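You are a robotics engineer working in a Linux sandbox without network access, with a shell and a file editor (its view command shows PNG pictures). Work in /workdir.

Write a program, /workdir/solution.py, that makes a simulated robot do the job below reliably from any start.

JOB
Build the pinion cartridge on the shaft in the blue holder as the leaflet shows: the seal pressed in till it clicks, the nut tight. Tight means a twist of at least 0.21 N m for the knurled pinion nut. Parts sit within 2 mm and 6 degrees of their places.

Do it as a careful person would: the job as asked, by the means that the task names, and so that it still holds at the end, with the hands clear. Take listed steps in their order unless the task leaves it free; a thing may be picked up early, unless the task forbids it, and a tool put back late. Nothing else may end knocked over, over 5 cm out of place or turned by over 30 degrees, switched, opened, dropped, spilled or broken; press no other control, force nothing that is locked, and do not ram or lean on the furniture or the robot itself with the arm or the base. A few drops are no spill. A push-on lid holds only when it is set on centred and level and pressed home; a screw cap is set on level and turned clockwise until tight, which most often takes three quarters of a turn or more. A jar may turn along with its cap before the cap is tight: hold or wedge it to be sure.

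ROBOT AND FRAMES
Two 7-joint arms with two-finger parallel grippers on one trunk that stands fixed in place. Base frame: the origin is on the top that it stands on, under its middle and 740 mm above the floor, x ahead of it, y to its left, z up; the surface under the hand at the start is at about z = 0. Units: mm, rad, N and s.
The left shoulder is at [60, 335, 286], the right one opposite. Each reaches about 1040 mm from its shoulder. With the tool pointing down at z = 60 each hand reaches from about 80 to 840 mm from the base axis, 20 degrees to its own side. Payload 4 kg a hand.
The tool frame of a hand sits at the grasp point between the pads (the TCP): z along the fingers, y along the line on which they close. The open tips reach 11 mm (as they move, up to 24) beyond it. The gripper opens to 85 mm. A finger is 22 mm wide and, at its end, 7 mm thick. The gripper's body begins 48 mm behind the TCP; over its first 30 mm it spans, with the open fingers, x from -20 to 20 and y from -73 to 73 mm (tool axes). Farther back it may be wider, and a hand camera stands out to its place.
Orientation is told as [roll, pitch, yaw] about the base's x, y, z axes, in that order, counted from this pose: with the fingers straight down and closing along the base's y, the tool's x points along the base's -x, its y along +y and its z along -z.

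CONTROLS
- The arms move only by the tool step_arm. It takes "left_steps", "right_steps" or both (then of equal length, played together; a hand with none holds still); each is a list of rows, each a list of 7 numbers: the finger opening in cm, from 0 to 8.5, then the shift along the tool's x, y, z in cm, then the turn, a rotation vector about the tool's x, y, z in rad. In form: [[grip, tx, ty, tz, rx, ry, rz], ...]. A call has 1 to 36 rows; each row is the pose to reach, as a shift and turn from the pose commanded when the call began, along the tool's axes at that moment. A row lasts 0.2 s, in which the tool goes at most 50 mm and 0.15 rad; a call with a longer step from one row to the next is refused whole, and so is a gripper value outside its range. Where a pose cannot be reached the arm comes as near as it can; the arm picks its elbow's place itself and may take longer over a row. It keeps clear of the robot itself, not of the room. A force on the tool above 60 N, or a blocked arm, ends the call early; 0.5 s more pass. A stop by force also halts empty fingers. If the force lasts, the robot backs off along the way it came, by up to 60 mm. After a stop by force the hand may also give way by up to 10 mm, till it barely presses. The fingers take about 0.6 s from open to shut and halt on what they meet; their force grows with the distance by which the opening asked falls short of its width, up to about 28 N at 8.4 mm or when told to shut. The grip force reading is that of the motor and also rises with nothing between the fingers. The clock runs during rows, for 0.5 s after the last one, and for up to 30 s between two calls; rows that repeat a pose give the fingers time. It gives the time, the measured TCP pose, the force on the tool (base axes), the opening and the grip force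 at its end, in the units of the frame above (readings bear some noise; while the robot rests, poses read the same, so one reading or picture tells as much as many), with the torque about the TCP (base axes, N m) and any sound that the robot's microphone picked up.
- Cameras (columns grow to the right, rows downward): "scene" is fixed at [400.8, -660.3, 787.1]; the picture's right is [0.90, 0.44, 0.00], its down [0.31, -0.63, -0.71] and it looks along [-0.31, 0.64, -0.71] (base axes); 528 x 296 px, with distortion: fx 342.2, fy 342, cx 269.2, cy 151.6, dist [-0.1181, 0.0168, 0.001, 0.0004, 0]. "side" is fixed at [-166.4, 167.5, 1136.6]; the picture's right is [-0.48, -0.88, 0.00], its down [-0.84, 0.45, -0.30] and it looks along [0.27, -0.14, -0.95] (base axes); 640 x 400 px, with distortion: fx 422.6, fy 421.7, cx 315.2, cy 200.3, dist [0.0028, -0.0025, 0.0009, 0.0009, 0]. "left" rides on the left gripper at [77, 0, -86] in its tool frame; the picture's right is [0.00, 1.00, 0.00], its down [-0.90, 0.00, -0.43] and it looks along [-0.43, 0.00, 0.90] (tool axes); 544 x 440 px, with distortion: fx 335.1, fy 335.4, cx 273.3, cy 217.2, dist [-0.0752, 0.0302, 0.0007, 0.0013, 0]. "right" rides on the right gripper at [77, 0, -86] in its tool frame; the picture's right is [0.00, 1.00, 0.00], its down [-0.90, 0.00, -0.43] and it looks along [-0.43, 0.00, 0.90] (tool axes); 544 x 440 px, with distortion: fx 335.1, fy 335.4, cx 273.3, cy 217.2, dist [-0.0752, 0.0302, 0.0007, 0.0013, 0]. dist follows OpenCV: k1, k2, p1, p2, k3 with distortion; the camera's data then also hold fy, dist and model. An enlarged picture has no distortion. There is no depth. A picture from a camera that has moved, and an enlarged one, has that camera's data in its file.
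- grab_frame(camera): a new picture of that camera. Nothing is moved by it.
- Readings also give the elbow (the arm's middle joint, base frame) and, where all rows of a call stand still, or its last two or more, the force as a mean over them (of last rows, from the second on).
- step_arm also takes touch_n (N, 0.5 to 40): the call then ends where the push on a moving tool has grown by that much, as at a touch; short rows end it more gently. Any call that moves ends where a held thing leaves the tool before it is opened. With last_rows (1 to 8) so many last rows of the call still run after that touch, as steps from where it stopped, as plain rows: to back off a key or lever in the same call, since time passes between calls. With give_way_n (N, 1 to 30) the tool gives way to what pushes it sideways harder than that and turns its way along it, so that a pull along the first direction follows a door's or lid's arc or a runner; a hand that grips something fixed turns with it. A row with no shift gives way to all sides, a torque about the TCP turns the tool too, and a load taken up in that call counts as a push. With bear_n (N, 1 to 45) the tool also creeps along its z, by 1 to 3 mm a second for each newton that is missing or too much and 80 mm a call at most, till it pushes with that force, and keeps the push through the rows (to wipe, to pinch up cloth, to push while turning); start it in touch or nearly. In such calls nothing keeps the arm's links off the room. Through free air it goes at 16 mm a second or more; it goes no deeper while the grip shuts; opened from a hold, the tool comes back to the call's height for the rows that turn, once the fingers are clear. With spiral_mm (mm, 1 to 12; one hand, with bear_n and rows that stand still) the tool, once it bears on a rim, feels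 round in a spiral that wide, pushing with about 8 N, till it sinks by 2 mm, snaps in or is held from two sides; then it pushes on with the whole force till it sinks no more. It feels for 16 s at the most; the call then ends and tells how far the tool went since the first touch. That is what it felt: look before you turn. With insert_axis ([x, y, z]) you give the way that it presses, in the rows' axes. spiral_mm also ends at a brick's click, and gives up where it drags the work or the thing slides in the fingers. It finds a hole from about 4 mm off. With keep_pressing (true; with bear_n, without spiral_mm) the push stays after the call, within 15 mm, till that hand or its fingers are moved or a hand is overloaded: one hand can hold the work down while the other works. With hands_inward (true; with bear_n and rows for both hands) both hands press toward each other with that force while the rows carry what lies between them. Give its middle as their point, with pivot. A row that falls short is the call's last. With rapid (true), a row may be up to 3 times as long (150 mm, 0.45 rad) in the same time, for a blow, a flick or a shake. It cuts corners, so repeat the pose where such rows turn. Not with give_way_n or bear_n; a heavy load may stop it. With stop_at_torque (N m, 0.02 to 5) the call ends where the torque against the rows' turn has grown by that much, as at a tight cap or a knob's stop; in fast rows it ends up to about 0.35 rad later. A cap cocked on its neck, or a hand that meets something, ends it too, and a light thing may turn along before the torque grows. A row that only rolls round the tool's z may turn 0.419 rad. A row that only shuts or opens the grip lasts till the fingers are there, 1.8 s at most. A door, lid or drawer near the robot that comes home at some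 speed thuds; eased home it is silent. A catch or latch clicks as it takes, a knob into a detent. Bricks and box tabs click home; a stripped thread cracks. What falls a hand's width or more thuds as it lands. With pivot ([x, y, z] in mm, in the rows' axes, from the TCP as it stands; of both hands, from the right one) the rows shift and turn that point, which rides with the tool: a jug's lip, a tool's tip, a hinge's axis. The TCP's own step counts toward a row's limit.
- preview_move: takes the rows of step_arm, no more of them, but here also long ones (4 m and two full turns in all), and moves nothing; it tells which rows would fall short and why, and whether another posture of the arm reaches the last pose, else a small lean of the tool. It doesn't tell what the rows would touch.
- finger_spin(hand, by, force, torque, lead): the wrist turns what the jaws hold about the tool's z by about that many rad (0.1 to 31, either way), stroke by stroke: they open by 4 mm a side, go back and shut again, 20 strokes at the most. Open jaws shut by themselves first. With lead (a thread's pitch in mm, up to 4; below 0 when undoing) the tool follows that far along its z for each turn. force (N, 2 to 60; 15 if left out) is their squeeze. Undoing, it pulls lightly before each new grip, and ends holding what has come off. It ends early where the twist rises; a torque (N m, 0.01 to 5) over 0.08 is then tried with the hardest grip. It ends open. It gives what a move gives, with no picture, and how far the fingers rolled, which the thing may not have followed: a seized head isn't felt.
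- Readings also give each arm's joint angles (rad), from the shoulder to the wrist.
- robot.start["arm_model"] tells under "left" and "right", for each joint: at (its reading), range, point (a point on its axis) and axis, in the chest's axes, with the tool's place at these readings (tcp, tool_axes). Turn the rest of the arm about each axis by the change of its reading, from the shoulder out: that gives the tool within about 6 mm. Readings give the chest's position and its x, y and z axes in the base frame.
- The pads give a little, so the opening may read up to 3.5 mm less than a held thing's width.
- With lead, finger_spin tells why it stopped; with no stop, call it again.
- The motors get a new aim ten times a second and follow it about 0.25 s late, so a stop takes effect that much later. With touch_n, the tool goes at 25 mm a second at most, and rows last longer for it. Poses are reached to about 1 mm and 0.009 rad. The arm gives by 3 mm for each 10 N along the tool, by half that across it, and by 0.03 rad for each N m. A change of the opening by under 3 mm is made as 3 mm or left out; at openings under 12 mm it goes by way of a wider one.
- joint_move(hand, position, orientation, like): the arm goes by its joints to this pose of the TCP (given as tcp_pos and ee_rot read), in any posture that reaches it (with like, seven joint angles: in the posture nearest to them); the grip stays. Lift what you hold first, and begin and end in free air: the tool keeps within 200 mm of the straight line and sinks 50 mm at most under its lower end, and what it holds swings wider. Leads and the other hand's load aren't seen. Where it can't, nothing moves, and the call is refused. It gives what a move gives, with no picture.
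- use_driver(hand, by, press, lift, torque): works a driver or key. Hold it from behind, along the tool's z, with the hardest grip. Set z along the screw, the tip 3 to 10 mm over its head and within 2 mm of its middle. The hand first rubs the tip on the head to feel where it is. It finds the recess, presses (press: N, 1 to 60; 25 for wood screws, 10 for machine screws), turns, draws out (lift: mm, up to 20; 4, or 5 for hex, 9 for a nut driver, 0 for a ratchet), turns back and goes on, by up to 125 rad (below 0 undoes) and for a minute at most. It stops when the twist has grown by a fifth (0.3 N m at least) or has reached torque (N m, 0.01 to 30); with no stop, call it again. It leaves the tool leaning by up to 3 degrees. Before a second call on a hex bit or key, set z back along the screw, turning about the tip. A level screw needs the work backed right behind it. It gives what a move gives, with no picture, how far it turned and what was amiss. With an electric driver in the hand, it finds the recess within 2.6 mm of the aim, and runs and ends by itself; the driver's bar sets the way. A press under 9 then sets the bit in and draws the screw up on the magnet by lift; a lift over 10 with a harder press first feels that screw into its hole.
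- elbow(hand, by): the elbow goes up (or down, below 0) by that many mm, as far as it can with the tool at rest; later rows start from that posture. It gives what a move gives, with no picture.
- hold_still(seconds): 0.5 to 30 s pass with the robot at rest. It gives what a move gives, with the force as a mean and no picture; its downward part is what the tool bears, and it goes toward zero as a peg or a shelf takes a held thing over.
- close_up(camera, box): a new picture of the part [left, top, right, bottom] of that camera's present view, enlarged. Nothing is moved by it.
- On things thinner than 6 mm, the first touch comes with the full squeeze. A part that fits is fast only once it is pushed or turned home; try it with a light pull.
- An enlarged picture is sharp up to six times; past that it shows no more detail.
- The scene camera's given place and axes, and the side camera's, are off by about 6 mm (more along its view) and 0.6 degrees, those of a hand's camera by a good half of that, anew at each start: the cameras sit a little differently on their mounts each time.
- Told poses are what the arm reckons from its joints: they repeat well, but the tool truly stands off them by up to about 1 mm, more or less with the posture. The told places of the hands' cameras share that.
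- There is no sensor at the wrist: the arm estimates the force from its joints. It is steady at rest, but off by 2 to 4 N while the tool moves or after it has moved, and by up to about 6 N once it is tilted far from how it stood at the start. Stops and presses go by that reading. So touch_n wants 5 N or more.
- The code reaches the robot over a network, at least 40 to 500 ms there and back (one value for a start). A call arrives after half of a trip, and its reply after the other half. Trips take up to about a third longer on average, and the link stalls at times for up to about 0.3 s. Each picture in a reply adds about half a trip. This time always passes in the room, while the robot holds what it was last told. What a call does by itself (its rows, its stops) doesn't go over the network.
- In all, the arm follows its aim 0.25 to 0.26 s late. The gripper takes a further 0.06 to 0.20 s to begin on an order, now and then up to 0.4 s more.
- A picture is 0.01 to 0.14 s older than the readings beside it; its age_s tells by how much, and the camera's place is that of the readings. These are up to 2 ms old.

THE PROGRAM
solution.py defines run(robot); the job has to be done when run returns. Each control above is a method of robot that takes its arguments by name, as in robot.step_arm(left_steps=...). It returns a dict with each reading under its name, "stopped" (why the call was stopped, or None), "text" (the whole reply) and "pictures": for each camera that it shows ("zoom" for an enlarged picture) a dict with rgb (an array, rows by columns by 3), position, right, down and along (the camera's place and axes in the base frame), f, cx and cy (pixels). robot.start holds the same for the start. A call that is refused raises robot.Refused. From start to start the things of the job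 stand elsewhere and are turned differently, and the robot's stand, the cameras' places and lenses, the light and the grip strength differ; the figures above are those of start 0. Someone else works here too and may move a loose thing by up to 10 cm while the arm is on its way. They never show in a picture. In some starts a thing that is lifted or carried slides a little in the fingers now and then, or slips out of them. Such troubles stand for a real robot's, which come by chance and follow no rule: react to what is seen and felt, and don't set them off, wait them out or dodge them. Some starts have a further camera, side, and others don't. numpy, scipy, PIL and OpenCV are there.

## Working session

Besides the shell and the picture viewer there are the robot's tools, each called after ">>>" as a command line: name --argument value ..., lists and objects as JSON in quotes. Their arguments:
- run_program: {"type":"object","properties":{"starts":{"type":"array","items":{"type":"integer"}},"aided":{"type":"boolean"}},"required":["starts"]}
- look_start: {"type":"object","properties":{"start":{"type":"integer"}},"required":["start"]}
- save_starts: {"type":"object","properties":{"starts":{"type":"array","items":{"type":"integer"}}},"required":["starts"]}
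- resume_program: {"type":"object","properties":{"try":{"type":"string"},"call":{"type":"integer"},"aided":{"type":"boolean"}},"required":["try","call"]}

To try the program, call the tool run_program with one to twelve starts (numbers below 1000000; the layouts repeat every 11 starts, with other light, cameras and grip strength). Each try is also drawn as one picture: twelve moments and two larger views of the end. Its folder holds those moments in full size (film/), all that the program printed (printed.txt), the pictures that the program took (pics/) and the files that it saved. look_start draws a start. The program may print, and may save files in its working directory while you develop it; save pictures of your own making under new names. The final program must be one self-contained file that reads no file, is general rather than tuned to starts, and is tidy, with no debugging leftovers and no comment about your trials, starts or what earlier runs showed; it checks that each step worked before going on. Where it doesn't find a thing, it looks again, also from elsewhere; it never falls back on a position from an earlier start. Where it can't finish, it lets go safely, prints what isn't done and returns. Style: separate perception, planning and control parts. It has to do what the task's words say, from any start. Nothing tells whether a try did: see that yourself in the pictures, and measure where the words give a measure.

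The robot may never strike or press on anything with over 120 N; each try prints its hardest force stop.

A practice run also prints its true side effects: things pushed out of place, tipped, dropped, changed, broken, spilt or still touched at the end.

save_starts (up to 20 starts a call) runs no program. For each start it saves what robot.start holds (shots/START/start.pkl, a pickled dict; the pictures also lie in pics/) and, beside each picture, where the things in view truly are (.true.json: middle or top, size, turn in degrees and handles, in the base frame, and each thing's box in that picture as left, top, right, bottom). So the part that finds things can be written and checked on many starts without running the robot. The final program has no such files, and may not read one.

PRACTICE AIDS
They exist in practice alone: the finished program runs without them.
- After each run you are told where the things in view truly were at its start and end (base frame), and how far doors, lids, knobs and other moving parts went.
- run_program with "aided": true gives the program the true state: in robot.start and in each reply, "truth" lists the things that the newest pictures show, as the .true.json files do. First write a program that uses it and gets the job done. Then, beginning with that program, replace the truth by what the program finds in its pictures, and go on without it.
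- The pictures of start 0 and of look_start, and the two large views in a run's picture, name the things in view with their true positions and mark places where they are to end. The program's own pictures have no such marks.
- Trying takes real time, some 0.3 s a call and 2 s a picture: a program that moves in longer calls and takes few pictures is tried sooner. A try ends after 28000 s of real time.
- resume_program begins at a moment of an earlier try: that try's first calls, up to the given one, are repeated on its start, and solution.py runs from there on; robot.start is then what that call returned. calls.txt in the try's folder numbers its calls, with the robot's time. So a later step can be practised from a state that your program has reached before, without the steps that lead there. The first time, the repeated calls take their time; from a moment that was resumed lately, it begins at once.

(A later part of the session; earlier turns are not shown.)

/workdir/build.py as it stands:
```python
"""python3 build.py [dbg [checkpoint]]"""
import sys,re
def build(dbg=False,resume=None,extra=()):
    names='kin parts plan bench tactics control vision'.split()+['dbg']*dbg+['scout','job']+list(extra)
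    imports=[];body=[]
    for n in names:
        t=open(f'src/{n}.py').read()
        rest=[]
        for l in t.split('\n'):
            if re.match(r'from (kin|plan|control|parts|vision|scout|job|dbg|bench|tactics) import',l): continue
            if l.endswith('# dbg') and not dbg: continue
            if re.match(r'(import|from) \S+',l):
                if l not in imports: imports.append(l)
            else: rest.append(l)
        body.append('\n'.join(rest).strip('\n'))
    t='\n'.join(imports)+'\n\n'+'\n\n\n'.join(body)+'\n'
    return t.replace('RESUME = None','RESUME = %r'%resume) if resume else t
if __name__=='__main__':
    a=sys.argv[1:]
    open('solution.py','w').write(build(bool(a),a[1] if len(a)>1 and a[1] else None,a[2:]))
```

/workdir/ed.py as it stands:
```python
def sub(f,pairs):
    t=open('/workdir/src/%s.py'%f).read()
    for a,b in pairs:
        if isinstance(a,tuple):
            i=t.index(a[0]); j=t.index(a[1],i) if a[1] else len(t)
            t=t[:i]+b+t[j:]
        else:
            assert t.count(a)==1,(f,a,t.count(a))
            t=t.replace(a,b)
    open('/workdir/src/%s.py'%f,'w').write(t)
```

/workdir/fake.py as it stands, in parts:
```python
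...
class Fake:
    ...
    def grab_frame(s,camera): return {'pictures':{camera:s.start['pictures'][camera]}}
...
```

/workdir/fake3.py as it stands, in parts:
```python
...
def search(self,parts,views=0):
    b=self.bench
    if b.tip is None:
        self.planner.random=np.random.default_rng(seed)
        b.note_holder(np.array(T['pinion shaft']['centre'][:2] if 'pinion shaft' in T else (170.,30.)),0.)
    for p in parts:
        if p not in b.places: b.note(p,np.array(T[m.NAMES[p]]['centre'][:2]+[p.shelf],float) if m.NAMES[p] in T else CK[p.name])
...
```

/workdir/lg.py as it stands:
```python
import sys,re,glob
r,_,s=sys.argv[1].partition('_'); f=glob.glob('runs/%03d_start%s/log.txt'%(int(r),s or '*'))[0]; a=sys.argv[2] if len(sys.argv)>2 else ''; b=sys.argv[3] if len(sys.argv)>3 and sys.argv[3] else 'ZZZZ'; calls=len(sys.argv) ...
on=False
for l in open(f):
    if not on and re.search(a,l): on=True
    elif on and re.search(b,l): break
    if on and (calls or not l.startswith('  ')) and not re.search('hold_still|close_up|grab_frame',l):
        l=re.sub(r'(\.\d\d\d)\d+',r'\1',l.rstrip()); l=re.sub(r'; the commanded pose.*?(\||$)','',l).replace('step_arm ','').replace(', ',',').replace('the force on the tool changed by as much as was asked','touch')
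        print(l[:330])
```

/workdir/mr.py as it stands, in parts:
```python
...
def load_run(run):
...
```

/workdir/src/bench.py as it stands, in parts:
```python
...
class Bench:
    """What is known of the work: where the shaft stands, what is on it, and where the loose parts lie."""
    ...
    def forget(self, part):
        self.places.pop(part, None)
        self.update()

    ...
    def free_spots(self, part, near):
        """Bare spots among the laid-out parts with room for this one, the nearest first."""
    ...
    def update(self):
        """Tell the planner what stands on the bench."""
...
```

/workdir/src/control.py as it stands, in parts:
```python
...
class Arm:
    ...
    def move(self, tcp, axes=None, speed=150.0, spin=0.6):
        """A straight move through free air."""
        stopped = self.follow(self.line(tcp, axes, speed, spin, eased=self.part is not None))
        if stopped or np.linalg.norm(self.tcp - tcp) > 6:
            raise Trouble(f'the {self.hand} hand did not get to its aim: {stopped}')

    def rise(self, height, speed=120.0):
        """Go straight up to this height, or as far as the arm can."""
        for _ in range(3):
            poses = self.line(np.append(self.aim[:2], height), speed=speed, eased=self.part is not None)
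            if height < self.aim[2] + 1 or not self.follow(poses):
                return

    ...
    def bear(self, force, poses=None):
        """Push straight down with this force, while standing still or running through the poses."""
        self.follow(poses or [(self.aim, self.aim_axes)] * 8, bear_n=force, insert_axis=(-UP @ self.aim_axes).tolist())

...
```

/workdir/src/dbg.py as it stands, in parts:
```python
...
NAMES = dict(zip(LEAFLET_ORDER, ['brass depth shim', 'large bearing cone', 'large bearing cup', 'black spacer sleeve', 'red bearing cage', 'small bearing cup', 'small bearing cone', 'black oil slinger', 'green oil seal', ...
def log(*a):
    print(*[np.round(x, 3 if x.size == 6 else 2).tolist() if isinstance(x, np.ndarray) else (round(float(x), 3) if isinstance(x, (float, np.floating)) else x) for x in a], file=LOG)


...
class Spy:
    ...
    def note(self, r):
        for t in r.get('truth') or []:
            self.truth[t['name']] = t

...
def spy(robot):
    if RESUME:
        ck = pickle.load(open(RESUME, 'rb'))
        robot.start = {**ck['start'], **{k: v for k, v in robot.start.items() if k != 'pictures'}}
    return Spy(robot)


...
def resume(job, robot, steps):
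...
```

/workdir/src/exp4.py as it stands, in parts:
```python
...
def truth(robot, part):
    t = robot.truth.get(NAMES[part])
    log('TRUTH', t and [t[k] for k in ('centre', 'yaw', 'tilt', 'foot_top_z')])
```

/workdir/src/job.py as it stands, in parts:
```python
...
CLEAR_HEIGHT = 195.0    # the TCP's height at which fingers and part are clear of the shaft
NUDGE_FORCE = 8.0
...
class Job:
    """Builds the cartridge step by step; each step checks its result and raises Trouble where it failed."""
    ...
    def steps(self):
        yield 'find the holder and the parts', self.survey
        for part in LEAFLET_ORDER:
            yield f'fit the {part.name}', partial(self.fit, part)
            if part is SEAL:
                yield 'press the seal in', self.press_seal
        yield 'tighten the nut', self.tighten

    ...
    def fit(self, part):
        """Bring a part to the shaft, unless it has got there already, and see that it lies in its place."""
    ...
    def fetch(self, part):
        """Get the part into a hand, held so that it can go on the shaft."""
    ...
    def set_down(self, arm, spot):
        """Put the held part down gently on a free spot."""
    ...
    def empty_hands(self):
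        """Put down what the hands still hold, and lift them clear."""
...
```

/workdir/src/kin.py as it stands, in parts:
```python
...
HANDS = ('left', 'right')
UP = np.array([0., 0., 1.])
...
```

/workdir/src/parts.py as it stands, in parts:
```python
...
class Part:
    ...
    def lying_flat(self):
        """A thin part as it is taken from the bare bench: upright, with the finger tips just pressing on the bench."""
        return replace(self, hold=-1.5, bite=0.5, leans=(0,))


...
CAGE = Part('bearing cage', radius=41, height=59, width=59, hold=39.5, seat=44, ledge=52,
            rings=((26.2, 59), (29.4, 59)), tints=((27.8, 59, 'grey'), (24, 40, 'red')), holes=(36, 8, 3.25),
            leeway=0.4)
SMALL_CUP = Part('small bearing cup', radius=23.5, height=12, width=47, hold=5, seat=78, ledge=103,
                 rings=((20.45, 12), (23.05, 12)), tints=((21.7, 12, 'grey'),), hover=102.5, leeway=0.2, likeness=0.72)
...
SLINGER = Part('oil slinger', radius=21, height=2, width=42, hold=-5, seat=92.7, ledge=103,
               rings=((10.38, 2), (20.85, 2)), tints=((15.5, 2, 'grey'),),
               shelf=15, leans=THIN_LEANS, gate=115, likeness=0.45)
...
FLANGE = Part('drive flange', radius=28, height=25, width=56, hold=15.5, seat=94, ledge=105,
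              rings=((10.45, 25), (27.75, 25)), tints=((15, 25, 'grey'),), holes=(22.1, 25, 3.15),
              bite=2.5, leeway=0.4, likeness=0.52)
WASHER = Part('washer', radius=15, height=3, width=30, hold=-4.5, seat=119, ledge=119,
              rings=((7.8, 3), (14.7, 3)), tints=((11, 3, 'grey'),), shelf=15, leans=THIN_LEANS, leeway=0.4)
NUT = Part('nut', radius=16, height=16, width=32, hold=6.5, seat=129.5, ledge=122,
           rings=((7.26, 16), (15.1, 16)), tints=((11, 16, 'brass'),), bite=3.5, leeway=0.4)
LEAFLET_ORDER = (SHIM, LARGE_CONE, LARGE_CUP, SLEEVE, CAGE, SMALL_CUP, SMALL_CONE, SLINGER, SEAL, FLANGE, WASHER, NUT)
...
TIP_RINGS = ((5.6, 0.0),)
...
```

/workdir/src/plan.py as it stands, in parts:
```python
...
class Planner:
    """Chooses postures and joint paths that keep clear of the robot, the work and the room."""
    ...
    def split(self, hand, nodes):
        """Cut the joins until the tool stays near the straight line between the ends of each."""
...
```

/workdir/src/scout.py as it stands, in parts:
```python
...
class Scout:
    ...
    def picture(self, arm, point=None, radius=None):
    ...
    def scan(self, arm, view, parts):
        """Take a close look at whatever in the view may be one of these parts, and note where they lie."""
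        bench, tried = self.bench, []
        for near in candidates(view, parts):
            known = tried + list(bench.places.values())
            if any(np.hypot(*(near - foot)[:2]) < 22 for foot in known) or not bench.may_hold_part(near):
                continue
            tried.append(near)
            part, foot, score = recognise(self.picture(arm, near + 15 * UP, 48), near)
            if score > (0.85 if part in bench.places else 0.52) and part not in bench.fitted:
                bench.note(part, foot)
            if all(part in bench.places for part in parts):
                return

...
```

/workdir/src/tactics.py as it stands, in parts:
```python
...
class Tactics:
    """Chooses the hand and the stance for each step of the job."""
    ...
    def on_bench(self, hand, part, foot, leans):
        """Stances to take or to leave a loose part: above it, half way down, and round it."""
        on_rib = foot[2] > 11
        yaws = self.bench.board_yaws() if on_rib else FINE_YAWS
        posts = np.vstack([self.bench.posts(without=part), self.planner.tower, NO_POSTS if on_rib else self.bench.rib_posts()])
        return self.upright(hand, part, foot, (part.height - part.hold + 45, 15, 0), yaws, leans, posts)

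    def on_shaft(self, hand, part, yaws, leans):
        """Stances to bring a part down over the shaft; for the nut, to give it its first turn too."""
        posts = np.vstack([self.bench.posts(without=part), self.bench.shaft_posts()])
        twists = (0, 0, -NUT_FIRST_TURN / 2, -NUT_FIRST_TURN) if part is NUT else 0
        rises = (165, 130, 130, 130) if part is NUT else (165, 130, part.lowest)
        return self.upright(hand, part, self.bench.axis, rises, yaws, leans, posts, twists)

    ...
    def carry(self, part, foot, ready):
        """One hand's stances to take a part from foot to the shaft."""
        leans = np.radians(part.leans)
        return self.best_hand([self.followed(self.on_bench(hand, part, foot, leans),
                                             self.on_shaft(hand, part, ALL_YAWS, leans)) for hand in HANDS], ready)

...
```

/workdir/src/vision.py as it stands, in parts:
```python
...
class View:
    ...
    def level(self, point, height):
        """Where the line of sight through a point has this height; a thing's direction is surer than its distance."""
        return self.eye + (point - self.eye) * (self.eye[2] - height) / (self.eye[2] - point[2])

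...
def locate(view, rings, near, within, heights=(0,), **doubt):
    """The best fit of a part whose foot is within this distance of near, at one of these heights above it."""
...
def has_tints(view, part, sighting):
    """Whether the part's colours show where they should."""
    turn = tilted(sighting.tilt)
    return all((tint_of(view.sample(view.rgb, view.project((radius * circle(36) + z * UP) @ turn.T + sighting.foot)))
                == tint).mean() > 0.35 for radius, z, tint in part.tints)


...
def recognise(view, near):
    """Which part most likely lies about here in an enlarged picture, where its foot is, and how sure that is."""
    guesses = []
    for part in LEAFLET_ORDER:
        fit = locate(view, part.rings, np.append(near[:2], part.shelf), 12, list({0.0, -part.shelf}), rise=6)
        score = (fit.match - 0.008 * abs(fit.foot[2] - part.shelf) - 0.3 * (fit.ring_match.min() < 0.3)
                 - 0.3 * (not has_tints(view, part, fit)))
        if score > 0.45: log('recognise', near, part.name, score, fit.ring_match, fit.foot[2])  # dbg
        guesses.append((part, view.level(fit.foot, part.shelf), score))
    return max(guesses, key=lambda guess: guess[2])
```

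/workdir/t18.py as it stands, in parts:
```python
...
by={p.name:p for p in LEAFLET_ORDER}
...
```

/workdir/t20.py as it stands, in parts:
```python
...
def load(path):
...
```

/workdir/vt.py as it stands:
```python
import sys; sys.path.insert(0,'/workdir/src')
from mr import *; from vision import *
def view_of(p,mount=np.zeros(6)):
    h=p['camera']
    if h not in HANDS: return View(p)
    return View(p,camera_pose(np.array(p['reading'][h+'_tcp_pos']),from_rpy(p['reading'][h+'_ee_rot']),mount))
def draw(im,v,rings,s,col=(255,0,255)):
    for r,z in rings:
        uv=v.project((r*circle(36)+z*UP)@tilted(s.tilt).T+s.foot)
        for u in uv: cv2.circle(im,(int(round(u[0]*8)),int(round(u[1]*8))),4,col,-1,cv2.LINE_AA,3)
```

```bash
cd /workdir && python3 lg.py 36 '' '' c | cut -c1-220
```

```text
   201 left  t 374.5 [429.7,328.4,320.6] [-0.004,-0.002,0.691] F [0.6,-0.4,-0.5] w 28.3 0.0
   202 joint_move right  t 379.1 [430.0,-329.5,321.4] [0.0,-0.003,0.54] F [0.0,0.7,-1.0] w 61.6 0.0
   203 joint_move left  t 382.1 [175.2,-19.7,195.5] [-0.005,0.523,-0.002] F [1.3,0.5,1.3] w 28.3 0.0
   204 left  t 382.8 [175.6,-19.2,173.7] [-0.002,0.525,0.0] F [0.4,0.7,1.0] w 28.3 0.1
   205 left {'touch_n': 6.0} t 386.2 [175.8,-19.8,125.2] [0.0,0.525,0.002] F [1.2,1.0,2.0] w 28.7 0.1 stopped in row 14 (left hand): touch
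nudge touch 9.218
   206 left {'bear_n': 8.0,'insert_axis': [-0.500,-6.979e-17,0.866]} t 390.0 [174.4,-23.8,121.7] [-0.005,0.525,-0.606] F [-2.7,-1.0,7.5] w 28.3 0.1
nudged 5.718 [-2.7,-1.0,7.5]
   207 left  t 391.2 [174.6,-22.3,192.8] [-0.001,0.52,-0.599] F [1.2,0.4,-1.7] w 28.3 0.0
    truth 209 [[171.0,-19.0,89.0],82.0,17,[73.0,104.0]]
   210 left  t 393.2 [174.6,-22.3,194.9] [0.0,0.522,-0.6] F [0.7,1.7,-2.3] w 28.3 0.0
inspect small bearing cup tip [170.52,-20.07,132.0] 29.75 0.547 [0.0,0.0,0.0]
on shaft 0.682 [0.55,0.18,2.8]
TROUBLE it does not lie in its place
    truth 211 [[171.0,-19.0,89.0],82.0,17,[73.0,104.0]]
    truth 212 [[171.0,-19.0,74.0],58.0,0,[44.0,103.0]]
TRUTH [[171.0,-19.0,89.0],17,[73.0,104.0]] [[171.0,-19.0,74.0],0,[44.0,103.0]]
   213 joint_move left  t 395.4 [175.1,-19.3,196.2] [0.0,0.522,-0.002] F [1.0,-0.7,-0.1] w 28.3 0.0
   214 left  t 396.2 [175.4,-19.7,173.9] [0.0,0.524,-0.004] F [0.2,0.8,2.9] w 28.3 0.0
   215 left {'touch_n': 6.0} t 399.7 [174.9,-20.9,122.2] [-0.002,0.522,-0.005] F [0.1,1.4,0.3] w 28.3 0.0 stopped in row 15 (left hand): touch
nudge touch 6.218
   216 left {'bear_n': 12.5,'insert_axis': [-0.500,1.911e-16,0.866]} t 403.5 [175.6,-25.1,121.3] [-0.014,0.519,-0.606] F [1.6,-1.6,12.0] w 28.7 0.0
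nudged 5.318 [1.6,-1.6,12.0]
   217 left  t 404.7 [174.7,-23.3,190.6] [-0.002,0.52,-0.6] F [0.2,-0.1,-2.8] w 28.3 0.1
    truth 219 [[171.0,-20.0,89.0],55.0,18,[73.0,105.0]]
   220 left  t 406.8 [174.3,-23.3,195.0] [-0.002,0.524,-0.602] F [0.1,0.6,-2.9] w 28.3 0.0
inspect small bearing cup tip [170.69,-20.1,132.0] 29.75 0.568 [0.0,0.0,0.0]
on shaft 0.756 [0.36,-0.11,3.45]
TROUBLE it does not lie in its place
    truth 221 [[171.0,-20.0,89.0],55.0,18,[73.0,105.0]]
    truth 222 [[171.0,-20.0,74.0],32.0,0,[44.0,103.0]]
TRUTH [[171.0,-20.0,89.0],18,[73.0,105.0]] [[171.0,-20.0,74.0],0,[44.0,103.0]]
   223 joint_move left  t 410.0 [174.6,-17.0,195.7] [0.0,0.522,0.789] F [0.0,-0.3,1.8] w 28.3 0.0
   224 left  t 410.9 [174.2,-16.6,173.4] [0.0,0.522,0.787] F [2.3,0.9,1.5] w 28.3 0.0
   225 left {'touch_n': 6.0} t 414.2 [174.2,-16.9,125.7] [-0.002,0.521,0.785] F [1.2,0.5,2.7] w 28.3 0.1 stopped in row 14 (left hand): touch
nudge touch 9.718
   226 left {'bear_n': 17.0,'insert_axis': [-0.500,1.568e-16,0.866]} t 418.0 [176.4,-21.4,114.0] [-0.014,0.525,0.178] F [0.0,1.7,14.9] w 29.0 0.0
nudged -1.982 [0.0,1.7,14.9]
   227 left  t 419.2 [175.3,-19.9,190.8] [-0.002,0.524,0.185] F [-0.5,0.1,-1.1] w 28.3 0.0
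    truth 229 [[171.0,-20.0,89.0],46.0,16,[74.0,104.0]]
   230 left  t 421.2 [175.4,-20.4,194.5] [-0.002,0.526,0.183] F [-1.0,0.1,-2.1] w 28.3 0.1
inspect small bearing cup tip [170.87,-19.8,132.0] 29.75 0.395 [0.0,0.0,0.0]
on shaft 0.842 [0.39,0.35,3.63]
TROUBLE it does not lie in its place
    truth 231 [[171.0,-20.0,89.0],46.0,16,[74.0,104.0]]
    truth 232 [[171.0,-20.0,74.0],22.0,0,[44.0,103.0]]
TRUTH [[171.0,-20.0,89.0],16,[74.0,104.0]] [[171.0,-20.0,74.0],0,[44.0,103.0]]
   233 joint_move left  t 423.1 [174.9,-17.6,195.8] [0.002,0.525,0.524] F [0.5,-0.5,0.2] w 28.3 0.0
   234 left  t 423.9 [174.8,-17.4,173.8] [0.002,0.527,0.518] F [-0.8,-1.4,1.1] w 28.3 0.0
   235 left {'touch_n': 6.0} t 427.3 [175.5,-18.1,123.9] [0.0,0.525,0.52] F [0.8,1.3,1.6] w 28.3 0.0 stopped in row 14 (left hand): touch
nudge touch 7.918
   236 left {'bear_n': 21.5,'insert_axis': [-0.500,-1.384e-16,0.866]} t 431.1 [177.8,-22.9,120.7] [-0.028,0.52,-0.084] F [0.3,-0.2,20.7] w 28.3 0.0
nudged 4.718 [0.3,-0.2,20.7]
   237 left  t 432.3 [175.7,-21.8,186.4] [-0.004,0.522,-0.075] F [-0.2,-0.3,-1.8] w 28.3 0.0
TROUBLE the left hand did not get to its aim: None
    truth 238 [[171.0,-20.0,84.0],15.0,0,[78.0,90.0]]
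    truth 239 [[171.0,-20.0,74.0],-8.0,0,[44.0,103.0]]
TRUTH [[171.0,-20.0,84.0],0,[78.0,90.0]] [[171.0,-20.0,74.0],0,[44.0,103.0]]
```

```bash
cd /workdir && cat t26.py; cat > t28.py <<'E'
from vt import *
from dbg import NAMES
import collections
rows=collections.defaultdict(list)
for d in sorted(glob.glob('runs/035_*')+glob.glob('runs/028_*')+glob.glob('runs/036_*')):
    run=d[5:8]+'_'+d[-3:]
    cks=sorted(glob.glob((d if d[5:8]!='036' else 'runs/035_start128')+'/ck_*.pk'),key=lambda f:int(re.search(r'ck_(\d+)',f).group(1)))
    if len(cks)<3: continue
    ck=pickle.load(open(cks[-1],'rb')); o=load_run(run)
    for n,p in o.items():
        if not p['tag'].startswith('inspect ') or p['camera'] not in ck['mounts']: continue
        part=[q for q in LEAFLET_ORDER if p['tag']=='inspect '+q.name][0]
        t=[t for t in p['truth'] or [] if t['name']==NAMES[part]]
        if not t: continue
        t=t[0]; v=view_of(p,ck['mounts'][p['camera']]); tip=locate(v,TIP_RINGS,ck['tip'],4,rise=.3)
        ax=(tip.foot if tip.match>.55 else ck['tip'])*[1,1,0]
        seat=ax+(121.5 if part is NUT and t['centre'][2]<132 else part.seat)*UP
        f=locate(v,part.rings,seat,1.5,rise=2.5,sway=.01)
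        rows[part.name].append((run,n,t['centre'][2],t['tilt'],round(float(f.score),2),round(f.foot[2]-seat[2],1),round(np.hypot(*(f.foot-seat)[:2]),1)))
for k,r in rows.items():
    print(k); print('  ',' '.join('%s:z%d/t%d:%.2f/%+.1f/%.1f'%(a[0][-3:],*a[2:]) for a in r))
E
python3 t28.py 2>&1 | tail -40
```

```text
from vt import *
import vision; vision.log=lambda *a:None
data=pickle.load(open('/tmp/insp.pk','rb')); ims=[];lab=[]
for run,n,name,p,mount,tip0,T in data:
    if name!='small bearing cup': continue
    v=view_of(p,mount); tip=locate(v,TIP_RINGS,tip0,4,rise=.3).foot; seat=tip*[1,1,0]+78*UP; part=SMALL_CUP
    a=locate(v,part.rings,seat,1.5,rise=2.5,sway=.01)
    fits=[]
    for t in (0.17,0.32):
        for d in circle(8):
            mid=seat+(6+(10 if t<.2 else 5.5))*UP
            fits.append(fit_rings(v,part.rings,mid-tilted(t*d)@(6*UP),t*d[:2],rise=2.5,sway=.05))
    b=max(fits,key=lambda f:f.score)
    print(run,n,T[name][0][2],T[name][2],'level',a.ring_match.round(2),(a.foot-seat).round(1),'tilted',b.ring_match.round(2),np.degrees(b.tilt).round(),(b.foot-seat).round(1))
    im=p['rgb'].copy(); draw(im,v,part.rings,a if a.score>b.score-.1 else b); ims.append(im); lab.append(run+' %d'%T[name][2])
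mont(ims,5,size=(380,307),labels=lab)
brass shim
   113:z39/t0:0.42/-0.4/0.5 114:z39/t0:0.47/+1.5/0.3 115:z39/t0:0.42/-0.7/0.7 116:z39/t0:0.47/+0.6/0.6 121:z39/t0:0.47/+0.6/0.4 123:z39/t0:0.44/+0.3/0.6 124:z39/t0:0.48/+0.6/0.5 125:z39/t0:0.45/+1.3/0.6 126:z39/t0:0.43/-0.3/0.5 127:z39/t0:0.43/-0.5/0.7 128:z39/t0:0.47/+0.3/0.6 129:z39/t0:0.42/+0.5/0.2 130:z39/t0:0.48/-0.6/0.5 131:z39/t0:0.44/-0.5/0.3
large bearing cone
   113:z47/t0:0.61/+0.5/0.2 114:z47/t0:0.64/+0.6/0.5 115:z47/t0:0.60/+0.4/0.4 116:z8/t180:0.27/-1.0/0.5 121:z47/t0:0.61/+1.0/0.2 123:z47/t0:0.63/+1.1/0.4 124:z47/t0:0.62/+0.3/0.4 125:z47/t0:0.65/+1.0/0.2 126:z47/t0:0.58/+0.1/0.4 127:z47/t0:0.61/+0.1/0.4 128:z47/t0:0.64/+0.9/0.3 129:z47/t0:0.60/+1.0/0.7 130:z47/t0:0.62/+0.4/0.5 131:z47/t0:0.62/+0.2/0.4
large bearing cup
   113:z49/t0:0.86/+0.2/0.2 114:z49/t0:0.86/+1.0/0.6 115:z49/t0:0.90/-0.5/0.4 116:z45/t0:0.89/-4.1/0.4 121:z49/t0:0.91/+0.9/0.4 123:z49/t0:0.93/+0.4/0.4 124:z49/t0:0.83/+0.2/0.5 125:z49/t0:0.95/+1.0/0.2 126:z49/t0:0.85/-0.2/0.4 127:z49/t0:0.92/-0.5/0.3 128:z49/t0:0.90/+0.7/0.6 129:z49/t0:0.85/+0.4/0.3 130:z49/t0:0.89/-0.2/0.1 131:z49/t0:0.94/-0.1/0.5
spacer sleeve
   113:z66/t0:0.75/+0.3/0.3 114:z66/t0:0.72/+1.3/0.5 115:z66/t0:0.78/-1.2/0.5 116:z50/t0:0.47/-0.9/0.3 116:z50/t0:0.48/+0.0/1.4 116:z50/t0:0.46/+0.6/1.6 116:z50/t0:0.53/+1.1/1.6 116:z50/t0:0.54/+1.6/1.8 116:z50/t0:0.47/+1.3/1.5 116:z50/t0:0.48/+0.4/1.4 116:z50/t0:0.47/+1.1/1.7 121:z66/t0:0.77/+1.5/0.2 123:z66/t0:0.80/+0.4/0.3 124:z66/t0:0.70/+0.6/0.1 125:z66/t0:0.84/+1.5/0.3 126:z66/t0:0.75/-0.2/0.0 127:z66/t0:0.69/+0.6/0.7 128:z66/t0:0.78/+1.1/0.4 129:z66/t0:0.80/+1.7/0.4 130:z66/t0:0.85/-0.6/0.5 131:z66/t0:0.82/-0.6/0.4
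bearing cage
   113:z74/t0:0.94/+0.1/0.5 114:z74/t0:0.99/+0.9/0.4 115:z74/t0:0.91/-0.4/0.2 121:z74/t0:0.99/+0.9/0.3 123:z74/t0:0.97/+0.5/0.9 124:z74/t0:0.98/+0.4/0.2 125:z74/t0:0.98/+1.1/0.4 126:z74/t0:0.94/-0.5/0.4 127:z74/t0:0.97/+0.3/0.2 128:z74/t0:0.99/+0.6/1.0 129:z74/t0:0.98/+0.3/0.7 130:z74/t0:0.96/-0.5/0.6 131:z74/t0:0.99/-0.1/1.1
small bearing cup
   113:z84/t0:1.00/+0.6/1.2 114:z84/t0:1.00/+0.7/0.2 115:z84/t0:0.97/-0.7/0.3 115:z84/t0:0.99/-0.8/0.5 121:z84/t0:0.97/-0.1/0.1 123:z84/t0:1.00/+0.4/1.0 124:z84/t0:0.99/+0.5/0.5 125:z94/t9:0.40/-0.1/1.2 125:z84/t0:1.00/+0.7/1.0 126:z84/t0:0.97/-0.8/0.7 127:z84/t0:0.98/-0.1/0.5 128:z89/t19:0.37/+0.1/1.7 128:z89/t19:0.47/+2.4/1.0 128:z89/t19:0.50/+2.5/1.7 129:z94/t10:0.42/+1.1/1.5 129:z84/t0:0.99/+0.2/1.5 130:z84/t0:0.98/-0.7/0.9 131:z89/t17:0.68/+2.2/1.7 128:z89/t17:0.68/+2.8/0.6 128:z89/t18:0.76/+3.5/0.4 128:z89/t16:0.84/+3.6/0.5
small bearing cone
   113:z85/t0:0.76/+0.2/0.3 114:z85/t0:0.75/+0.5/0.3 115:z85/t0:0.73/-0.2/0.2 121:z85/t0:0.76/-0.2/0.2 123:z85/t0:0.68/+0.7/0.1 124:z85/t0:0.80/+0.2/0.4 125:z85/t0:0.79/+0.9/0.5 126:z85/t0:0.68/+0.2/0.3 127:z85/t0:0.77/-0.7/0.1 128:z106/t0:0.16/-0.5/1.1 128:z96/t2:0.42/+5.1/1.0 128:z95/t2:0.46/+5.5/1.0 128:z95/t2:0.48/+5.7/0.9 128:z95/t2:0.45/+5.5/0.9 128:z95/t2:0.48/+5.7/0.9 128:z95/t2:0.39/+3.2/1.1 128:z95/t2:0.45/+3.8/0.1 129:z85/t0:0.66/-0.3/0.5 130:z85/t0:0.71/-1.0/0.2 131:z95/t2:0.70/+8.9/0.1 131:z95/t2:0.59/+7.4/0.4
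oil slinger
   113:z93/t0:0.60/-0.2/0.2 114:z93/t0:0.69/+1.2/0.2 115:z93/t0:0.62/-0.8/0.2 121:z93/t0:0.65/+1.1/0.1 124:z93/t0:0.65/+1.1/0.1 125:z93/t0:0.75/+1.1/0.1 126:z93/t0:0.60/-0.8/0.4 127:z93/t0:0.65/-0.8/0.3 129:z93/t0:0.70/+0.3/0.1 130:z93/t0:0.61/-0.6/0.3
oil seal
   113:z103/t0:0.98/-0.2/0.3 114:z103/t0:0.99/-0.6/0.7 115:z103/t0:0.97/-1.2/1.1 121:z103/t0:0.98/-1.6/0.6 124:z106/t8:0.96/+2.2/0.4 125:z106/t9:0.81/+1.7/0.3 126:z106/t8:0.94/+2.0/0.2 129:z103/t0:0.98/-1.0/1.4 130:z103/t0:0.97/-2.0/0.8
drive flange
   113:z107/t0:0.76/+0.3/0.2 114:z107/t0:0.66/+0.1/0.2 115:z107/t0:0.74/-0.2/0.2 121:z107/t0:0.67/-0.8/0.4 124:z107/t0:0.74/-0.2/0.2 125:z107/t0:0.71/+0.6/0.3 126:z107/t0:0.71/-0.1/0.1 129:z107/t0:0.67/-0.0/0.1 130:z107/t0:0.70/+0.1/0.0
washer
   113:z121/t0:0.88/-0.0/0.2 114:z121/t0:0.86/+0.0/0.4 115:z121/t0:0.94/-0.4/0.4 121:z121/t0:0.80/-0.1/0.3 124:z121/t0:1.00/-0.1/0.4 125:z121/t0:0.99/+0.1/0.2 126:z121/t0:0.92/-0.4/0.5 129:z121/t0:1.00/-0.3/0.2 130:z121/t0:0.99/-1.1/0.4
nut
   113:z137/t0:0.97/+0.2/0.1 113:z129/t0:0.99/+0.2/0.0 114:z137/t0:0.98/-0.1/0.0 114:z129/t0:0.88/+0.4/0.0 115:z137/t0:0.91/-0.6/0.1 115:z129/t0:0.83/-1.3/0.2 121:z137/t0:0.99/-0.4/0.1 121:z129/t0:0.95/+0.1/0.0 124:z137/t0:0.99/+0.3/0.0 124:z129/t0:0.99/+0.1/0.0 125:z137/t0:0.97/-0.1/0.0 125:z129/t0:0.84/+0.3/0.0 126:z137/t0:0.95/-0.2/0.1 126:z129/t0:0.86/-1.2/0.3 129:z137/t0:0.92/-0.6/0.1 129:z129/t0:0.88/-0.5/0.2 130:z137/t0:0.86/-0.1/0.1 130:z129/t0:0.86/-1.4/0.3
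```

```bash
cd /workdir && cat t22.py | head -40; cat > t29.py <<'E'
import sys; sys.path.insert(0,'src')
import pickle,glob
from tactics import *
seen=set()
for f in sorted(glob.glob('runs/035_*/ck_1.pk')):
    L=int(f.split('start')[1].split('/')[0])%11
    ck=pickle.load(open(f,'rb')); pl=Planner(ck['start']); b=Bench(pl); by={p.name:p for p in LEAFLET_ORDER}
    b.tip,b.holder_yaw=ck['tip'],ck['hy']; pl.room,pl.strip,pl.floor=ck['room'],ck['strip'],0
    b.first_places={by[n]:v for n,v in ck['first'].items()}
    t=Tactics(pl,b); out=[]
    for part in (CAGE,FLANGE):
        i=LEAFLET_ORDER.index(part); b.places={p:v for p,v in b.first_places.items() if LEAFLET_ORDER.index(p)>=i}; b.fitted=list(LEAFLET_ORDER[:i]); b.update()
        st=t.carry(part,b.places[part],HANDS); s=min(st,key=pl.effort)
        ys=sorted({int(round(np.degrees(x.yaw))) for x in t.on_shaft(s.hand,part,np.radians(np.arange(-180,180,5)),[s.lean])})
        out.append('%s %s lean %d n=%d residues %d/12'%(part.name[-6:],s.hand,round(np.degrees(s.lean)),len(ys),len({y%60 for y in ys})))
    print(L,out)
E
python3 t29.py
```

```text
import sys,pickle,time,json,glob; sys.path.insert(0,'src')
from tactics import *
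NAMES = dict(zip(LEAFLET_ORDER, ['brass depth shim', 'large bearing cone', 'large bearing cup', 'black spacer sleeve', 'red bearing cage', 'small bearing cup', 'small bearing cone', 'black oil slinger', 'green oil seal', 'splined drive flange', 'pinion washer', 'knurled pinion nut']))
SH={9:(170,30),0:(180,-30),1:(180,-430),2:(120,-20),3:(170,30),4:(180,-330),5:(120,30),6:(120,30),8:(120,30),7:(170,-20),10:(170,-20)}
def setup(L):
    T={}
    for s in (L,L+11,L+22):
        for f in glob.glob(f'shots/{s}/pics/*.true.json'):
            for t in json.load(open(f))['things']: T.setdefault(t['name'],t)
    pl=Planner(pickle.load(open(f'shots/{L}/start.pkl','rb'))); b=Bench(pl); t=Tactics(pl,b)
    b.note_holder(np.array(T['pinion shaft']['centre'][:2] if 'pinion shaft' in T else SH[L],float),0.)
    for p,n in NAMES.items():
        if n in T: b.note(p,np.append(T[n]['centre'][:2],p.shelf))
    b.close_survey()
    return pl,b,t
if __name__=='__main__':
  for L in range(11):
    pl,b,t=setup(L); out=[]; t0=time.time()
    for p in LEAFLET_ORDER:
        if p not in b.places: out.append('?'); continue
        st=t.carry(p,b.places[p],{'left'}); tag=''
        if not st:
            st,spot=t.relay(p,{'left'}); tag='R' if st else 'NONE'
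            if st:
                s=min(t.carry(p,spot,{'left'}),key=pl.effort); tag+='(%s%d)'%(s.hand[0],round(np.degrees(s.lean)))
        if st:
            s=min(st,key=pl.effort); tag+='%s%d:%.1f'%(s.hand[0],round(np.degrees(s.lean)),s.cost)
        out.append(tag); b.forget(p); b.fitted.append(p); b.update()
    print(L,b.tip[:2],*out,'%.0fs'%(time.time()-t0))
0 ['g cage right lean 30 n=54 residues 12/12', 'flange left lean 30 n=72 residues 12/12']
1 ['g cage left lean 30 n=11 residues 11/12', 'flange right lean 30 n=37 residues 12/12']
2 ['g cage left lean 30 n=35 residues 12/12', 'flange right lean 30 n=46 residues 12/12']
3 ['g cage left lean 30 n=54 residues 12/12', 'flange right lean 30 n=72 residues 12/12']
4 ['g cage left lean 30 n=17 residues 12/12', 'flange left lean 30 n=20 residues 12/12']
5 ['g cage left lean 30 n=32 residues 12/12', 'flange right lean 30 n=54 residues 12/12']
6 ['g cage left lean 30 n=37 residues 12/12', 'flange right lean 30 n=57 residues 12/12']
7 ['g cage left lean 30 n=60 residues 12/12', 'flange right lean 30 n=57 residues 12/12']
8 ['g cage left lean 30 n=34 residues 12/12', 'flange right lean 30 n=53 residues 12/12']
9 ['g cage left lean 30 n=37 residues 12/12', 'flange right lean 30 n=48 residues 12/12']
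10 ['g cage left lean 30 n=60 residues 12/12', 'flange right lean 30 n=57 residues 12/12']
```

```bash
cd /workdir && python3 - <<'E'
from ed import sub
sub('parts',[("leeway=0.2, likeness=0.72)","leeway=0.2, likeness=0.76)")])
sub('vision',[(("    return (fit.score > part.likeness","\n\n\ndef find_holder"),'''    off = fit.foot - seat
    return (fit.score - 0.06 * max(off[2] - 1, 0) > part.likeness and np.hypot(*off[:2]) < 2.2 and abs(off[2]) < 3.4
            and has_tints(view, part, fit))''')])
sub('job',[("arm.bear(NUDGE_FORCE + 3 * self.planner.whim,","arm.bear(min(8 + 12 * self.planner.whim, 30),"),
("NUDGE_FORCE = 8.0\n",""),
("        arm.move(np.append(arm.aim[:2], stance.points[0][2]))\n","        arm.rise(stance.points[0][2])\n"),
("        opening = max(part.rings[0][0] + part.rings[-1][0] - 4, 27)\n        if top < CAGE.seat + CAGE.height and CAGE in bench.fitted:\n            opening = min(opening, 29)\n",
 "        opening = 33 if part is SMALL_CUP else max(part.rings[0][0] + part.rings[-1][0] - 6, 27)\n"),
])
E
cat > src/exp12.py <<'E'
def truth_of(job, part):
    r = job.scout.robot
    r.grab_frame(camera=min(job.arms.values(), key=lambda a: np.linalg.norm(a.tcp - job.bench.first_places[part])).hand)
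    return [r.truth[NAMES[part]][k] for k in ('centre', 'tilt', 'foot_top_z')]


def run(robot):
    robot = spy(robot)
    job = Job(robot)
    resume(job, robot, list(job.steps()))
    b = job.bench
    for part in (SLINGER, WASHER):
        arm, _ = job.fetch(part)
        for spot in b.free_spots(part, b.first_places[part] * [1, 1, 0]):
            st = job.tactics.on_bench(arm.hand, part, spot + 8 * UP, [arm.lean])
            if st and job.tactics.on_bench(arm.hand, part.lying_flat(), spot, [0]):
                break
        log('spot', spot)
        job.set_down(arm, spot + 8 * UP)
        b.forget(part)
        arm.rise(CLEAR_HEIGHT)
        log('TRUTH', truth_of(job, part))
        for attempt in range(3):
            job.planner.whim = 0.6 * attempt
            try:
                arm, _ = job.fetch(part)
                log('OK', truth_of(job, part))
                job.empty_hands()
                break
            except Trouble as t:
                log('TROUBLE', t)
                job.empty_hands()
        log('TRUTH', truth_of(job, part))
E
python3 build.py dbg /workdir/runs/035_start123/ck_8.pk exp12
```

```text
(no output)
```

>>> resume_program --try "035_start123" --call 262 --aided true

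```text
start 123: the program ran to its end; ended at 540 s after 119 calls; force stops 0; side effects: none; picture: runs/037_start123/film.png
truly, at the start (base frame, mm): brass depth shim middle [223.0, -292.0, 16.0], turned 81.0 degrees; large bearing cone middle [250.0, -22.0, 8.0], turned 69.0 degrees; large bearing cup middle [138.0, -144.0, 7.0], turned 74.0 degrees; black spacer sleeve middle [52.0, -219.0, 11.0], turned 116.0 degrees; red bearing cage middle [-5.0, -131.0, 30.0], turned 99.0 degrees; small bearing cup middle [113.0, 74.0, 6.0], turned 93.0 degrees; small bearing cone middle [163.0, 234.0, 8.0], turned 112.0 degrees; black oil slinger middle [233.0, -230.0, 16.0], turned 81.0 degrees; splined drive flange middle [-16.0, 129.0, 13.0], turned 100.0 degrees; pinion washer middle [241.0, -173.0, 17.0], turned 81.0 degrees; green oil seal middle [222.0, 143.0, 6.0], turned 98.0 degrees; knurled pinion nut middle [315.0, 121.0, 8.0], turned 66.0 degrees
truly, at the end (base frame, mm): brass depth shim middle [120.0, -20.0, 39.0], turned 43.0 degrees; large bearing cone middle [120.0, -20.0, 47.0], turned 56.0 degrees; large bearing cup middle [120.0, -20.0, 49.0], turned 59.0 degrees; black spacer sleeve middle [120.0, -20.0, 66.0], turned 111.0 degrees; red bearing cage middle [120.0, -21.0, 74.0], turned 89.0 degrees; small bearing cup middle [120.0, -20.0, 84.0], turned 101.0 degrees; small bearing cone middle [120.0, -20.0, 85.0], turned 33.0 degrees; black oil slinger middle [145.0, -219.0, 1.0], turned 70.0 degrees; splined drive flange middle [-16.0, 129.0, 13.0], turned 100.0 degrees; pinion washer middle [195.0, -119.0, 2.0], turned 50.0 degrees; green oil seal middle [222.0, 143.0, 6.0], turned 98.0 degrees; knurled pinion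 nut middle [315.0, 121.0, 8.0], turned 66.0 degrees; pinion shaft middle [120.0, -20.0, 70.0], turned 90.0 degrees; shim board middle [233.0, -230.0, 8.0], turned 81.0 degrees; pinion leaflet middle [-196.0, 39.0, 133.0], turned 83.0 degrees
```

```bash
cd /workdir && python3 lg.py 37 '' '' c | grep -v 'joint_move\|truth' | cut -c1-170 | head -120
```

```text
   263 left  t 369.7 [429.8,328.6,321.2] [-0.002,-0.003,0.613] F [0.6,-1.8,-0.7] w 56.8 0.1
pick left 0.194 0.524 1.578 [1.01,1.0,0.0,1.1,-0.51,1.28,2.14]
loose [232.77,-230.4,16.12] 0.926 [0.879,0.970]
   268 left  t 376.8 [236.6,-229.5,52.7] [0.0,0.527,0.194] F [-0.4,0.7,1.1] w 56.8 0.0
   269 left {'touch_n': 6.0} t 378.4 [236.3,-229.8,33.3] [0.0,0.525,0.194] F [-0.2,-1.7,2.1] w 56.4 0.1
loose [232.39,-230.31,15.47] 0.945 [0.910,0.980]
   272 left  t 381.1 [236.5,-229.7,33.4] [0.0,0.525,0.194] F [-0.3,-1.0,1.7] w 41.2 33.3
   273 left  t 383.1 [236.9,-229.8,48.9] [-0.002,0.525,0.194] F [-0.1,-1.0,-0.5] w 41.2 33.6
   274 left  t 385.1 [237.3,-230.7,85.2] [-0.002,0.525,0.194] F [1.2,-1.6,0.0] w 41.2 33.8
spot [145.35,-220.17,0.0]
   279 left  t 397.0 [149.6,-220.1,45.4] [0.002,0.524,0.0] F [-0.6,0.1,1.3] w 41.2 33.9
   280 left {'touch_n': 6.0} t 399.4 [149.5,-220.3,25.0] [0.002,0.524,0.0] F [0.7,0.8,0.6] w 41.2 33.5
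   281 left  t 400.6 [149.5,-220.2,24.9] [0.002,0.524,0.0] F [0.6,0.7,0.7] w 56.1 0.1
   282 left  t 401.5 [149.9,-220.0,78.8] [0.0,0.522,0.0] F [0.7,-0.9,-0.7] w 56.1 0.0
   283 left  t 403.1 [149.8,-220.7,195.7] [0.0,0.522,0.0] F [1.8,-2.0,-0.7] w 56.1 0.1
TRUTH [[145.0,-219.0,1.0],0,[0.0,2.0]]
   285 left  t 405.0 [149.8,-220.7,195.2] [0.002,0.524,0.0] F [1.6,-1.9,-0.4] w 85.1 0.2
survey left [228.85,-146.94,409.46] None
recognise [149.11,-216.95,15.0] oil slinger 0.787 [0.790,0.990] 2.285
   290 left  t 411.8 [249.2,-131.7,297.5] [-0.003,0.489,0.531] F [0.3,-2.9,-1.3] w 56.1 0.1
pick left 0.194 0.524 0.285 [1.12,0.89,0.0,1.36,-0.57,1.11,2.14]
loose [145.45,-219.17,0.9] 0.925 [0.860,0.990]
   294 left  t 415.9 [149.3,-218.5,38.7] [-0.002,0.524,0.194] F [-0.7,-1.5,1.1] w 56.1 0.1
   295 left {'touch_n': 6.0} t 417.9 [149.5,-218.5,22.5] [-0.002,0.522,0.195] F [-0.6,-0.6,2.1] w 56.1 0.5 stopped in row 5 (left hand): touch
TROUBLE the fingers met something on the way down
   296 left  t 420.1 [149.2,-218.0,195.4] [-0.003,0.52,0.194] F [-1.0,-1.3,0.3] w 56.1 0.1
   297 left  t 421.9 [149.1,-218.1,195.1] [-0.002,0.522,0.194] F [-0.9,-1.4,0.5] w 85.1 0.0
survey left [100.27,-208.58,401.07] None
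recognise [143.96,-219.02,15.0] oil slinger 0.7 [0.600,0.980] 3.575
   302 left  t 429.4 [153.4,-186.1,301.9] [-0.003,0.185,0.351] F [-0.6,-1.2,0.3] w 56.1 0.1
pick left 0.02 0.524 0.33 [1.15,0.94,0.0,1.24,-0.51,1.23,2.21]
loose [145.28,-219.28,0.72] 0.963 [0.939,0.990]
   306 left  t 434.5 [149.1,-219.1,37.7] [-0.002,0.527,0.018] F [0.9,-1.4,0.9] w 56.1 0.0
   307 left {'touch_n': 6.0} t 436.4 [149.5,-219.2,22.6] [0.0,0.525,0.019] F [1.0,0.2,2.1] w 56.1 0.4 stopped in row 5 (left hand): touch
TROUBLE the fingers met something on the way down
   308 left  t 438.6 [149.5,-218.9,194.4] [-0.001,0.524,0.019] F [-0.2,-1.2,-0.7] w 56.1 0.1
   309 left  t 440.4 [149.5,-219.1,194.8] [-0.002,0.525,0.017] F [-1.0,-1.0,0.7] w 85.1 0.1
survey left [118.45,-156.97,403.37] None
recognise [144.07,-217.3,15.0] oil slinger 0.773 [0.740,0.980] 3.784
   314 left  t 447.2 [159.4,-149.0,296.4] [0.0,0.34,0.12] F [0.1,-1.2,0.3] w 56.1 0.0
pick left 0.194 0.524 0.62 [1.13,0.89,0.0,1.37,-0.58,1.1,2.14]
loose [145.38,-219.05,0.72] 0.945 [0.899,0.990]
   318 left  t 451.4 [149.7,-218.8,38.2] [-0.002,0.525,0.19] F [0.6,0.2,0.4] w 56.1 0.1
   319 left {'touch_n': 6.0} t 453.4 [150.0,-218.3,22.9] [-0.002,0.523,0.191] F [1.5,-0.4,1.0] w 56.1 0.6 stopped in row 5 (left hand): touch
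TROUBLE the fingers met something on the way down
   320 left  t 455.6 [149.4,-217.9,195.3] [-0.002,0.523,0.192] F [1.4,-2.1,0.6] w 56.1 0.0
TRUTH [[145.0,-219.0,1.0],0,[0.0,2.0]]
   322 left  t 457.5 [149.3,-218.1,194.8] [-0.002,0.525,0.19] F [0.9,-2.6,0.2] w 85.1 0.1
survey left [249.31,-145.2,353.0] None
recognise [242.38,-173.32,15.0] washer 0.976 [0.990,0.990] 13.397
   327 left  t 464.1 [282.4,-123.1,245.3] [-0.002,0.358,0.513] F [0.7,-1.9,0.2] w 43.9 0.1
pick left -0.155 0.524 1.169 [1.0,1.0,0.0,1.09,-0.39,1.43,2.43]
loose [241.63,-173.12,14.57] 0.996 [1.0,1.0]
   331 left  t 469.0 [246.5,-174.2,55.0] [0.002,0.524,-0.15] F [-0.5,-1.0,-0.5] w 43.9 0.0
   332 left {'touch_n': 6.0} t 470.6 [246.3,-174.2,34.7] [0.001,0.522,-0.15] F [0.7,-0.5,1.5] w 43.9 0.0
loose [241.48,-173.1,14.93] 0.997 [1.0,1.0]
   335 left  t 473.3 [246.4,-174.1,34.9] [0.001,0.522,-0.15] F [0.7,-0.5,1.6] w 30.0 33.5
   336 left  t 475.3 [246.7,-173.9,50.1] [0.001,0.522,-0.15] F [0.7,-0.4,-1.0] w 30.0 33.5
   337 left  t 477.2 [247.4,-174.3,87.1] [0.001,0.522,-0.15] F [0.1,0.1,-0.1] w 30.0 33.7
spot [195.35,-120.17,0.0]
   339 left  t 481.2 [198.7,-123.6,48.4] [0.003,0.525,-0.695] F [0.6,0.1,2.1] w 30.0 33.8
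   340 left {'touch_n': 6.0} t 483.5 [199.2,-122.8,26.4] [0.003,0.525,-0.695] F [0.0,-1.5,0.7] w 30.0 33.7
   341 left  t 485.1 [199.2,-122.8,26.4] [0.003,0.525,-0.695] F [0.1,-1.4,0.8] w 44.9 0.0
   342 left  t 486.1 [198.9,-122.6,80.5] [0.004,0.524,-0.694] F [-0.7,0.4,-0.2] w 44.9 0.0
   343 left  t 487.7 [199.4,-123.1,195.8] [0.004,0.524,-0.694] F [-0.1,-1.3,0.5] w 44.9 0.1
TRUTH [[195.0,-119.0,2.0],0,[0.0,3.0]]
   345 left  t 489.7 [199.3,-123.2,195.0] [0.003,0.525,-0.695] F [-0.4,-1.2,0.1] w 84.8 0.1
survey left [214.23,-172.62,349.44] None
recognise [195.23,-122.73,15.0] washer 0.838 [0.980,0.970] -1.915
   350 left  t 496.6 [248.2,-189.0,240.9] [-0.004,0.377,-0.52] F [0.2,-0.2,0.2] w 44.9 0.0
pick left -0.504 0.524 0.512 [1.09,0.94,0.0,1.24,-0.28,1.42,2.67]
loose [195.53,-119.52,-0.75] 0.993 [0.990,0.990]
   354 left  t 501.1 [199.7,-121.7,39.4] [-0.005,0.523,-0.508] F [-0.7,-1.4,0.2] w 44.9 0.1
   355 left {'touch_n': 6.0} t 502.9 [200.5,-122.6,24.6] [-0.003,0.522,-0.506] F [0.2,-1.1,2.1] w 44.9 0.6 stopped in row 5 (left hand): touch
TROUBLE the fingers met something on the way down
   356 left  t 505.1 [199.9,-121.1,195.7] [-0.005,0.52,-0.508] F [1.8,-1.8,-0.9] w 44.9 0.1
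   357 left  t 506.9 [199.8,-121.3,195.3] [-0.005,0.522,-0.508] F [1.9,-1.9,-0.6] w 84.8 0.0
survey left [291.69,-43.91,353.51] None
recognise [199.29,-117.48,15.0] washer 0.841 [0.980,0.980] -2.537
   362 left  t 513.8 [321.8,-48.3,242.8] [0.0,0.445,-0.244] F [0.7,0.0,0.3] w 44.9 0.1
pick left 0.02 0.524 0.662 [0.98,0.82,0.0,1.51,-0.48,1.16,2.42]
loose [195.67,-119.78,-0.27] 0.995 [1.0,0.990]
   366 left  t 518.4 [200.0,-119.8,39.6] [0.0,0.524,0.016] F [0.2,-1.3,-0.9] w 44.9 0.1
   367 left {'touch_n': 6.0} t 520.2 [200.3,-119.6,24.5] [0.0,0.524,0.017] F [-0.9,-0.3,1.1] w 44.9 0.0 stopped in row 5 (left hand): touch
TROUBLE the fingers met something on the way down
   368 left  t 522.4 [200.6,-119.1,195.4] [-0.002,0.52,0.018] F [1.1,-2.0,-1.1] w 44.9 0.1
   369 left  t 524.2 [200.6,-119.2,195.0] [0.0,0.522,0.018] F [1.2,-1.6,-1.1] w 84.8 0.0
survey left [164.66,-58.5,366.84] None
recognise [194.09,-117.9,15.0] washer 0.853 [0.990,0.990] -1.812
   374 left  t 531.1 [219.2,-70.4,266.5] [0.0,0.204,-0.267] F [0.6,-1.0,1.6] w 44.9 0.0
pick left -0.155 0.524 0.872 [1.01,0.86,0.0,1.43,-0.41,1.24,2.49]
loose [195.57,-119.67,-0.74] 0.99 [0.990,0.990]
   378 left  t 535.3 [200.5,-120.2,39.6] [-0.002,0.525,-0.154] F [-0.6,-0.8,0.7] w 44.9 0.1
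   379 left {'touch_n': 6.0} t 537.2 [200.5,-120.4,24.5] [-0.002,0.523,-0.153] F [0.2,-0.3,-0.2] w 44.9 0.4 stopped in row 5 (left hand): touch
TROUBLE the fingers met something on the way down
   380 left  t 540.1 [200.2,-120.4,194.5] [-0.002,0.523,-0.153] F [0.2,0.6,0.9] w 44.9 0.0
TRUTH [[195.0,-119.0,2.0],0,[0.0,3.0]]
```

```bash
cd /workdir && python3 - <<'E'
from ed import sub
sub('vision',[("""        guesses.append((part, view.level(fit.foot, part.shelf), score))""","""        guesses.append((part, fit.foot, score))""")])
sub('scout',[("""            part, foot, score = recognise(self.picture(arm, near + 15 * UP, 48), near)
            if score > (0.85 if part in bench.places else 0.52) and part not in bench.fitted:
                bench.note(part, foot)
""","""            part, foot, score = recognise(self.picture(arm, near + 15 * UP, 48), near)
            if score > (0.85 if part in bench.places else 0.52) and part not in bench.fitted:
                fallen = part in bench.first_places and foot[2] < part.shelf / 2
                bench.note(part, view.level(foot, 0.0 if fallen else part.shelf))
""")])
E
cat > src/exp13.py <<'E'
def truth_of(job, part):
    r = job.scout.robot
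    r.grab_frame(camera=min(job.arms.values(), key=lambda a: np.linalg.norm(a.tcp - job.bench.first_places[part])).hand)
    return [r.truth[NAMES[part]][k] for k in ('centre', 'tilt', 'foot_top_z')]


def run(robot):
    robot = spy(robot)
    job = Job(robot)
    resume(job, robot, list(job.steps()))
    b = job.bench
    b.note(SLINGER, np.array([145.4, -219.1, 0]))
    b.note(WASHER, np.array([195.5, -119.6, 0]))
    for part in (WASHER, SLINGER):
        for attempt in range(2):
            job.planner.whim = 0.6 * attempt
            try:
                arm, _ = job.fetch(part)
                log('OK', truth_of(job, part))
                job.empty_hands()
                break
            except Trouble as t:
                log('TROUBLE', t)
                job.empty_hands()
        log('TRUTH', truth_of(job, part))
E
python3 build.py dbg /workdir/runs/035_start123/ck_8.pk exp13; tail -2 runs/037_start123/calls.txt
```

```text
380 540.1 s step_arm
381 540.2 s grab_frame
```

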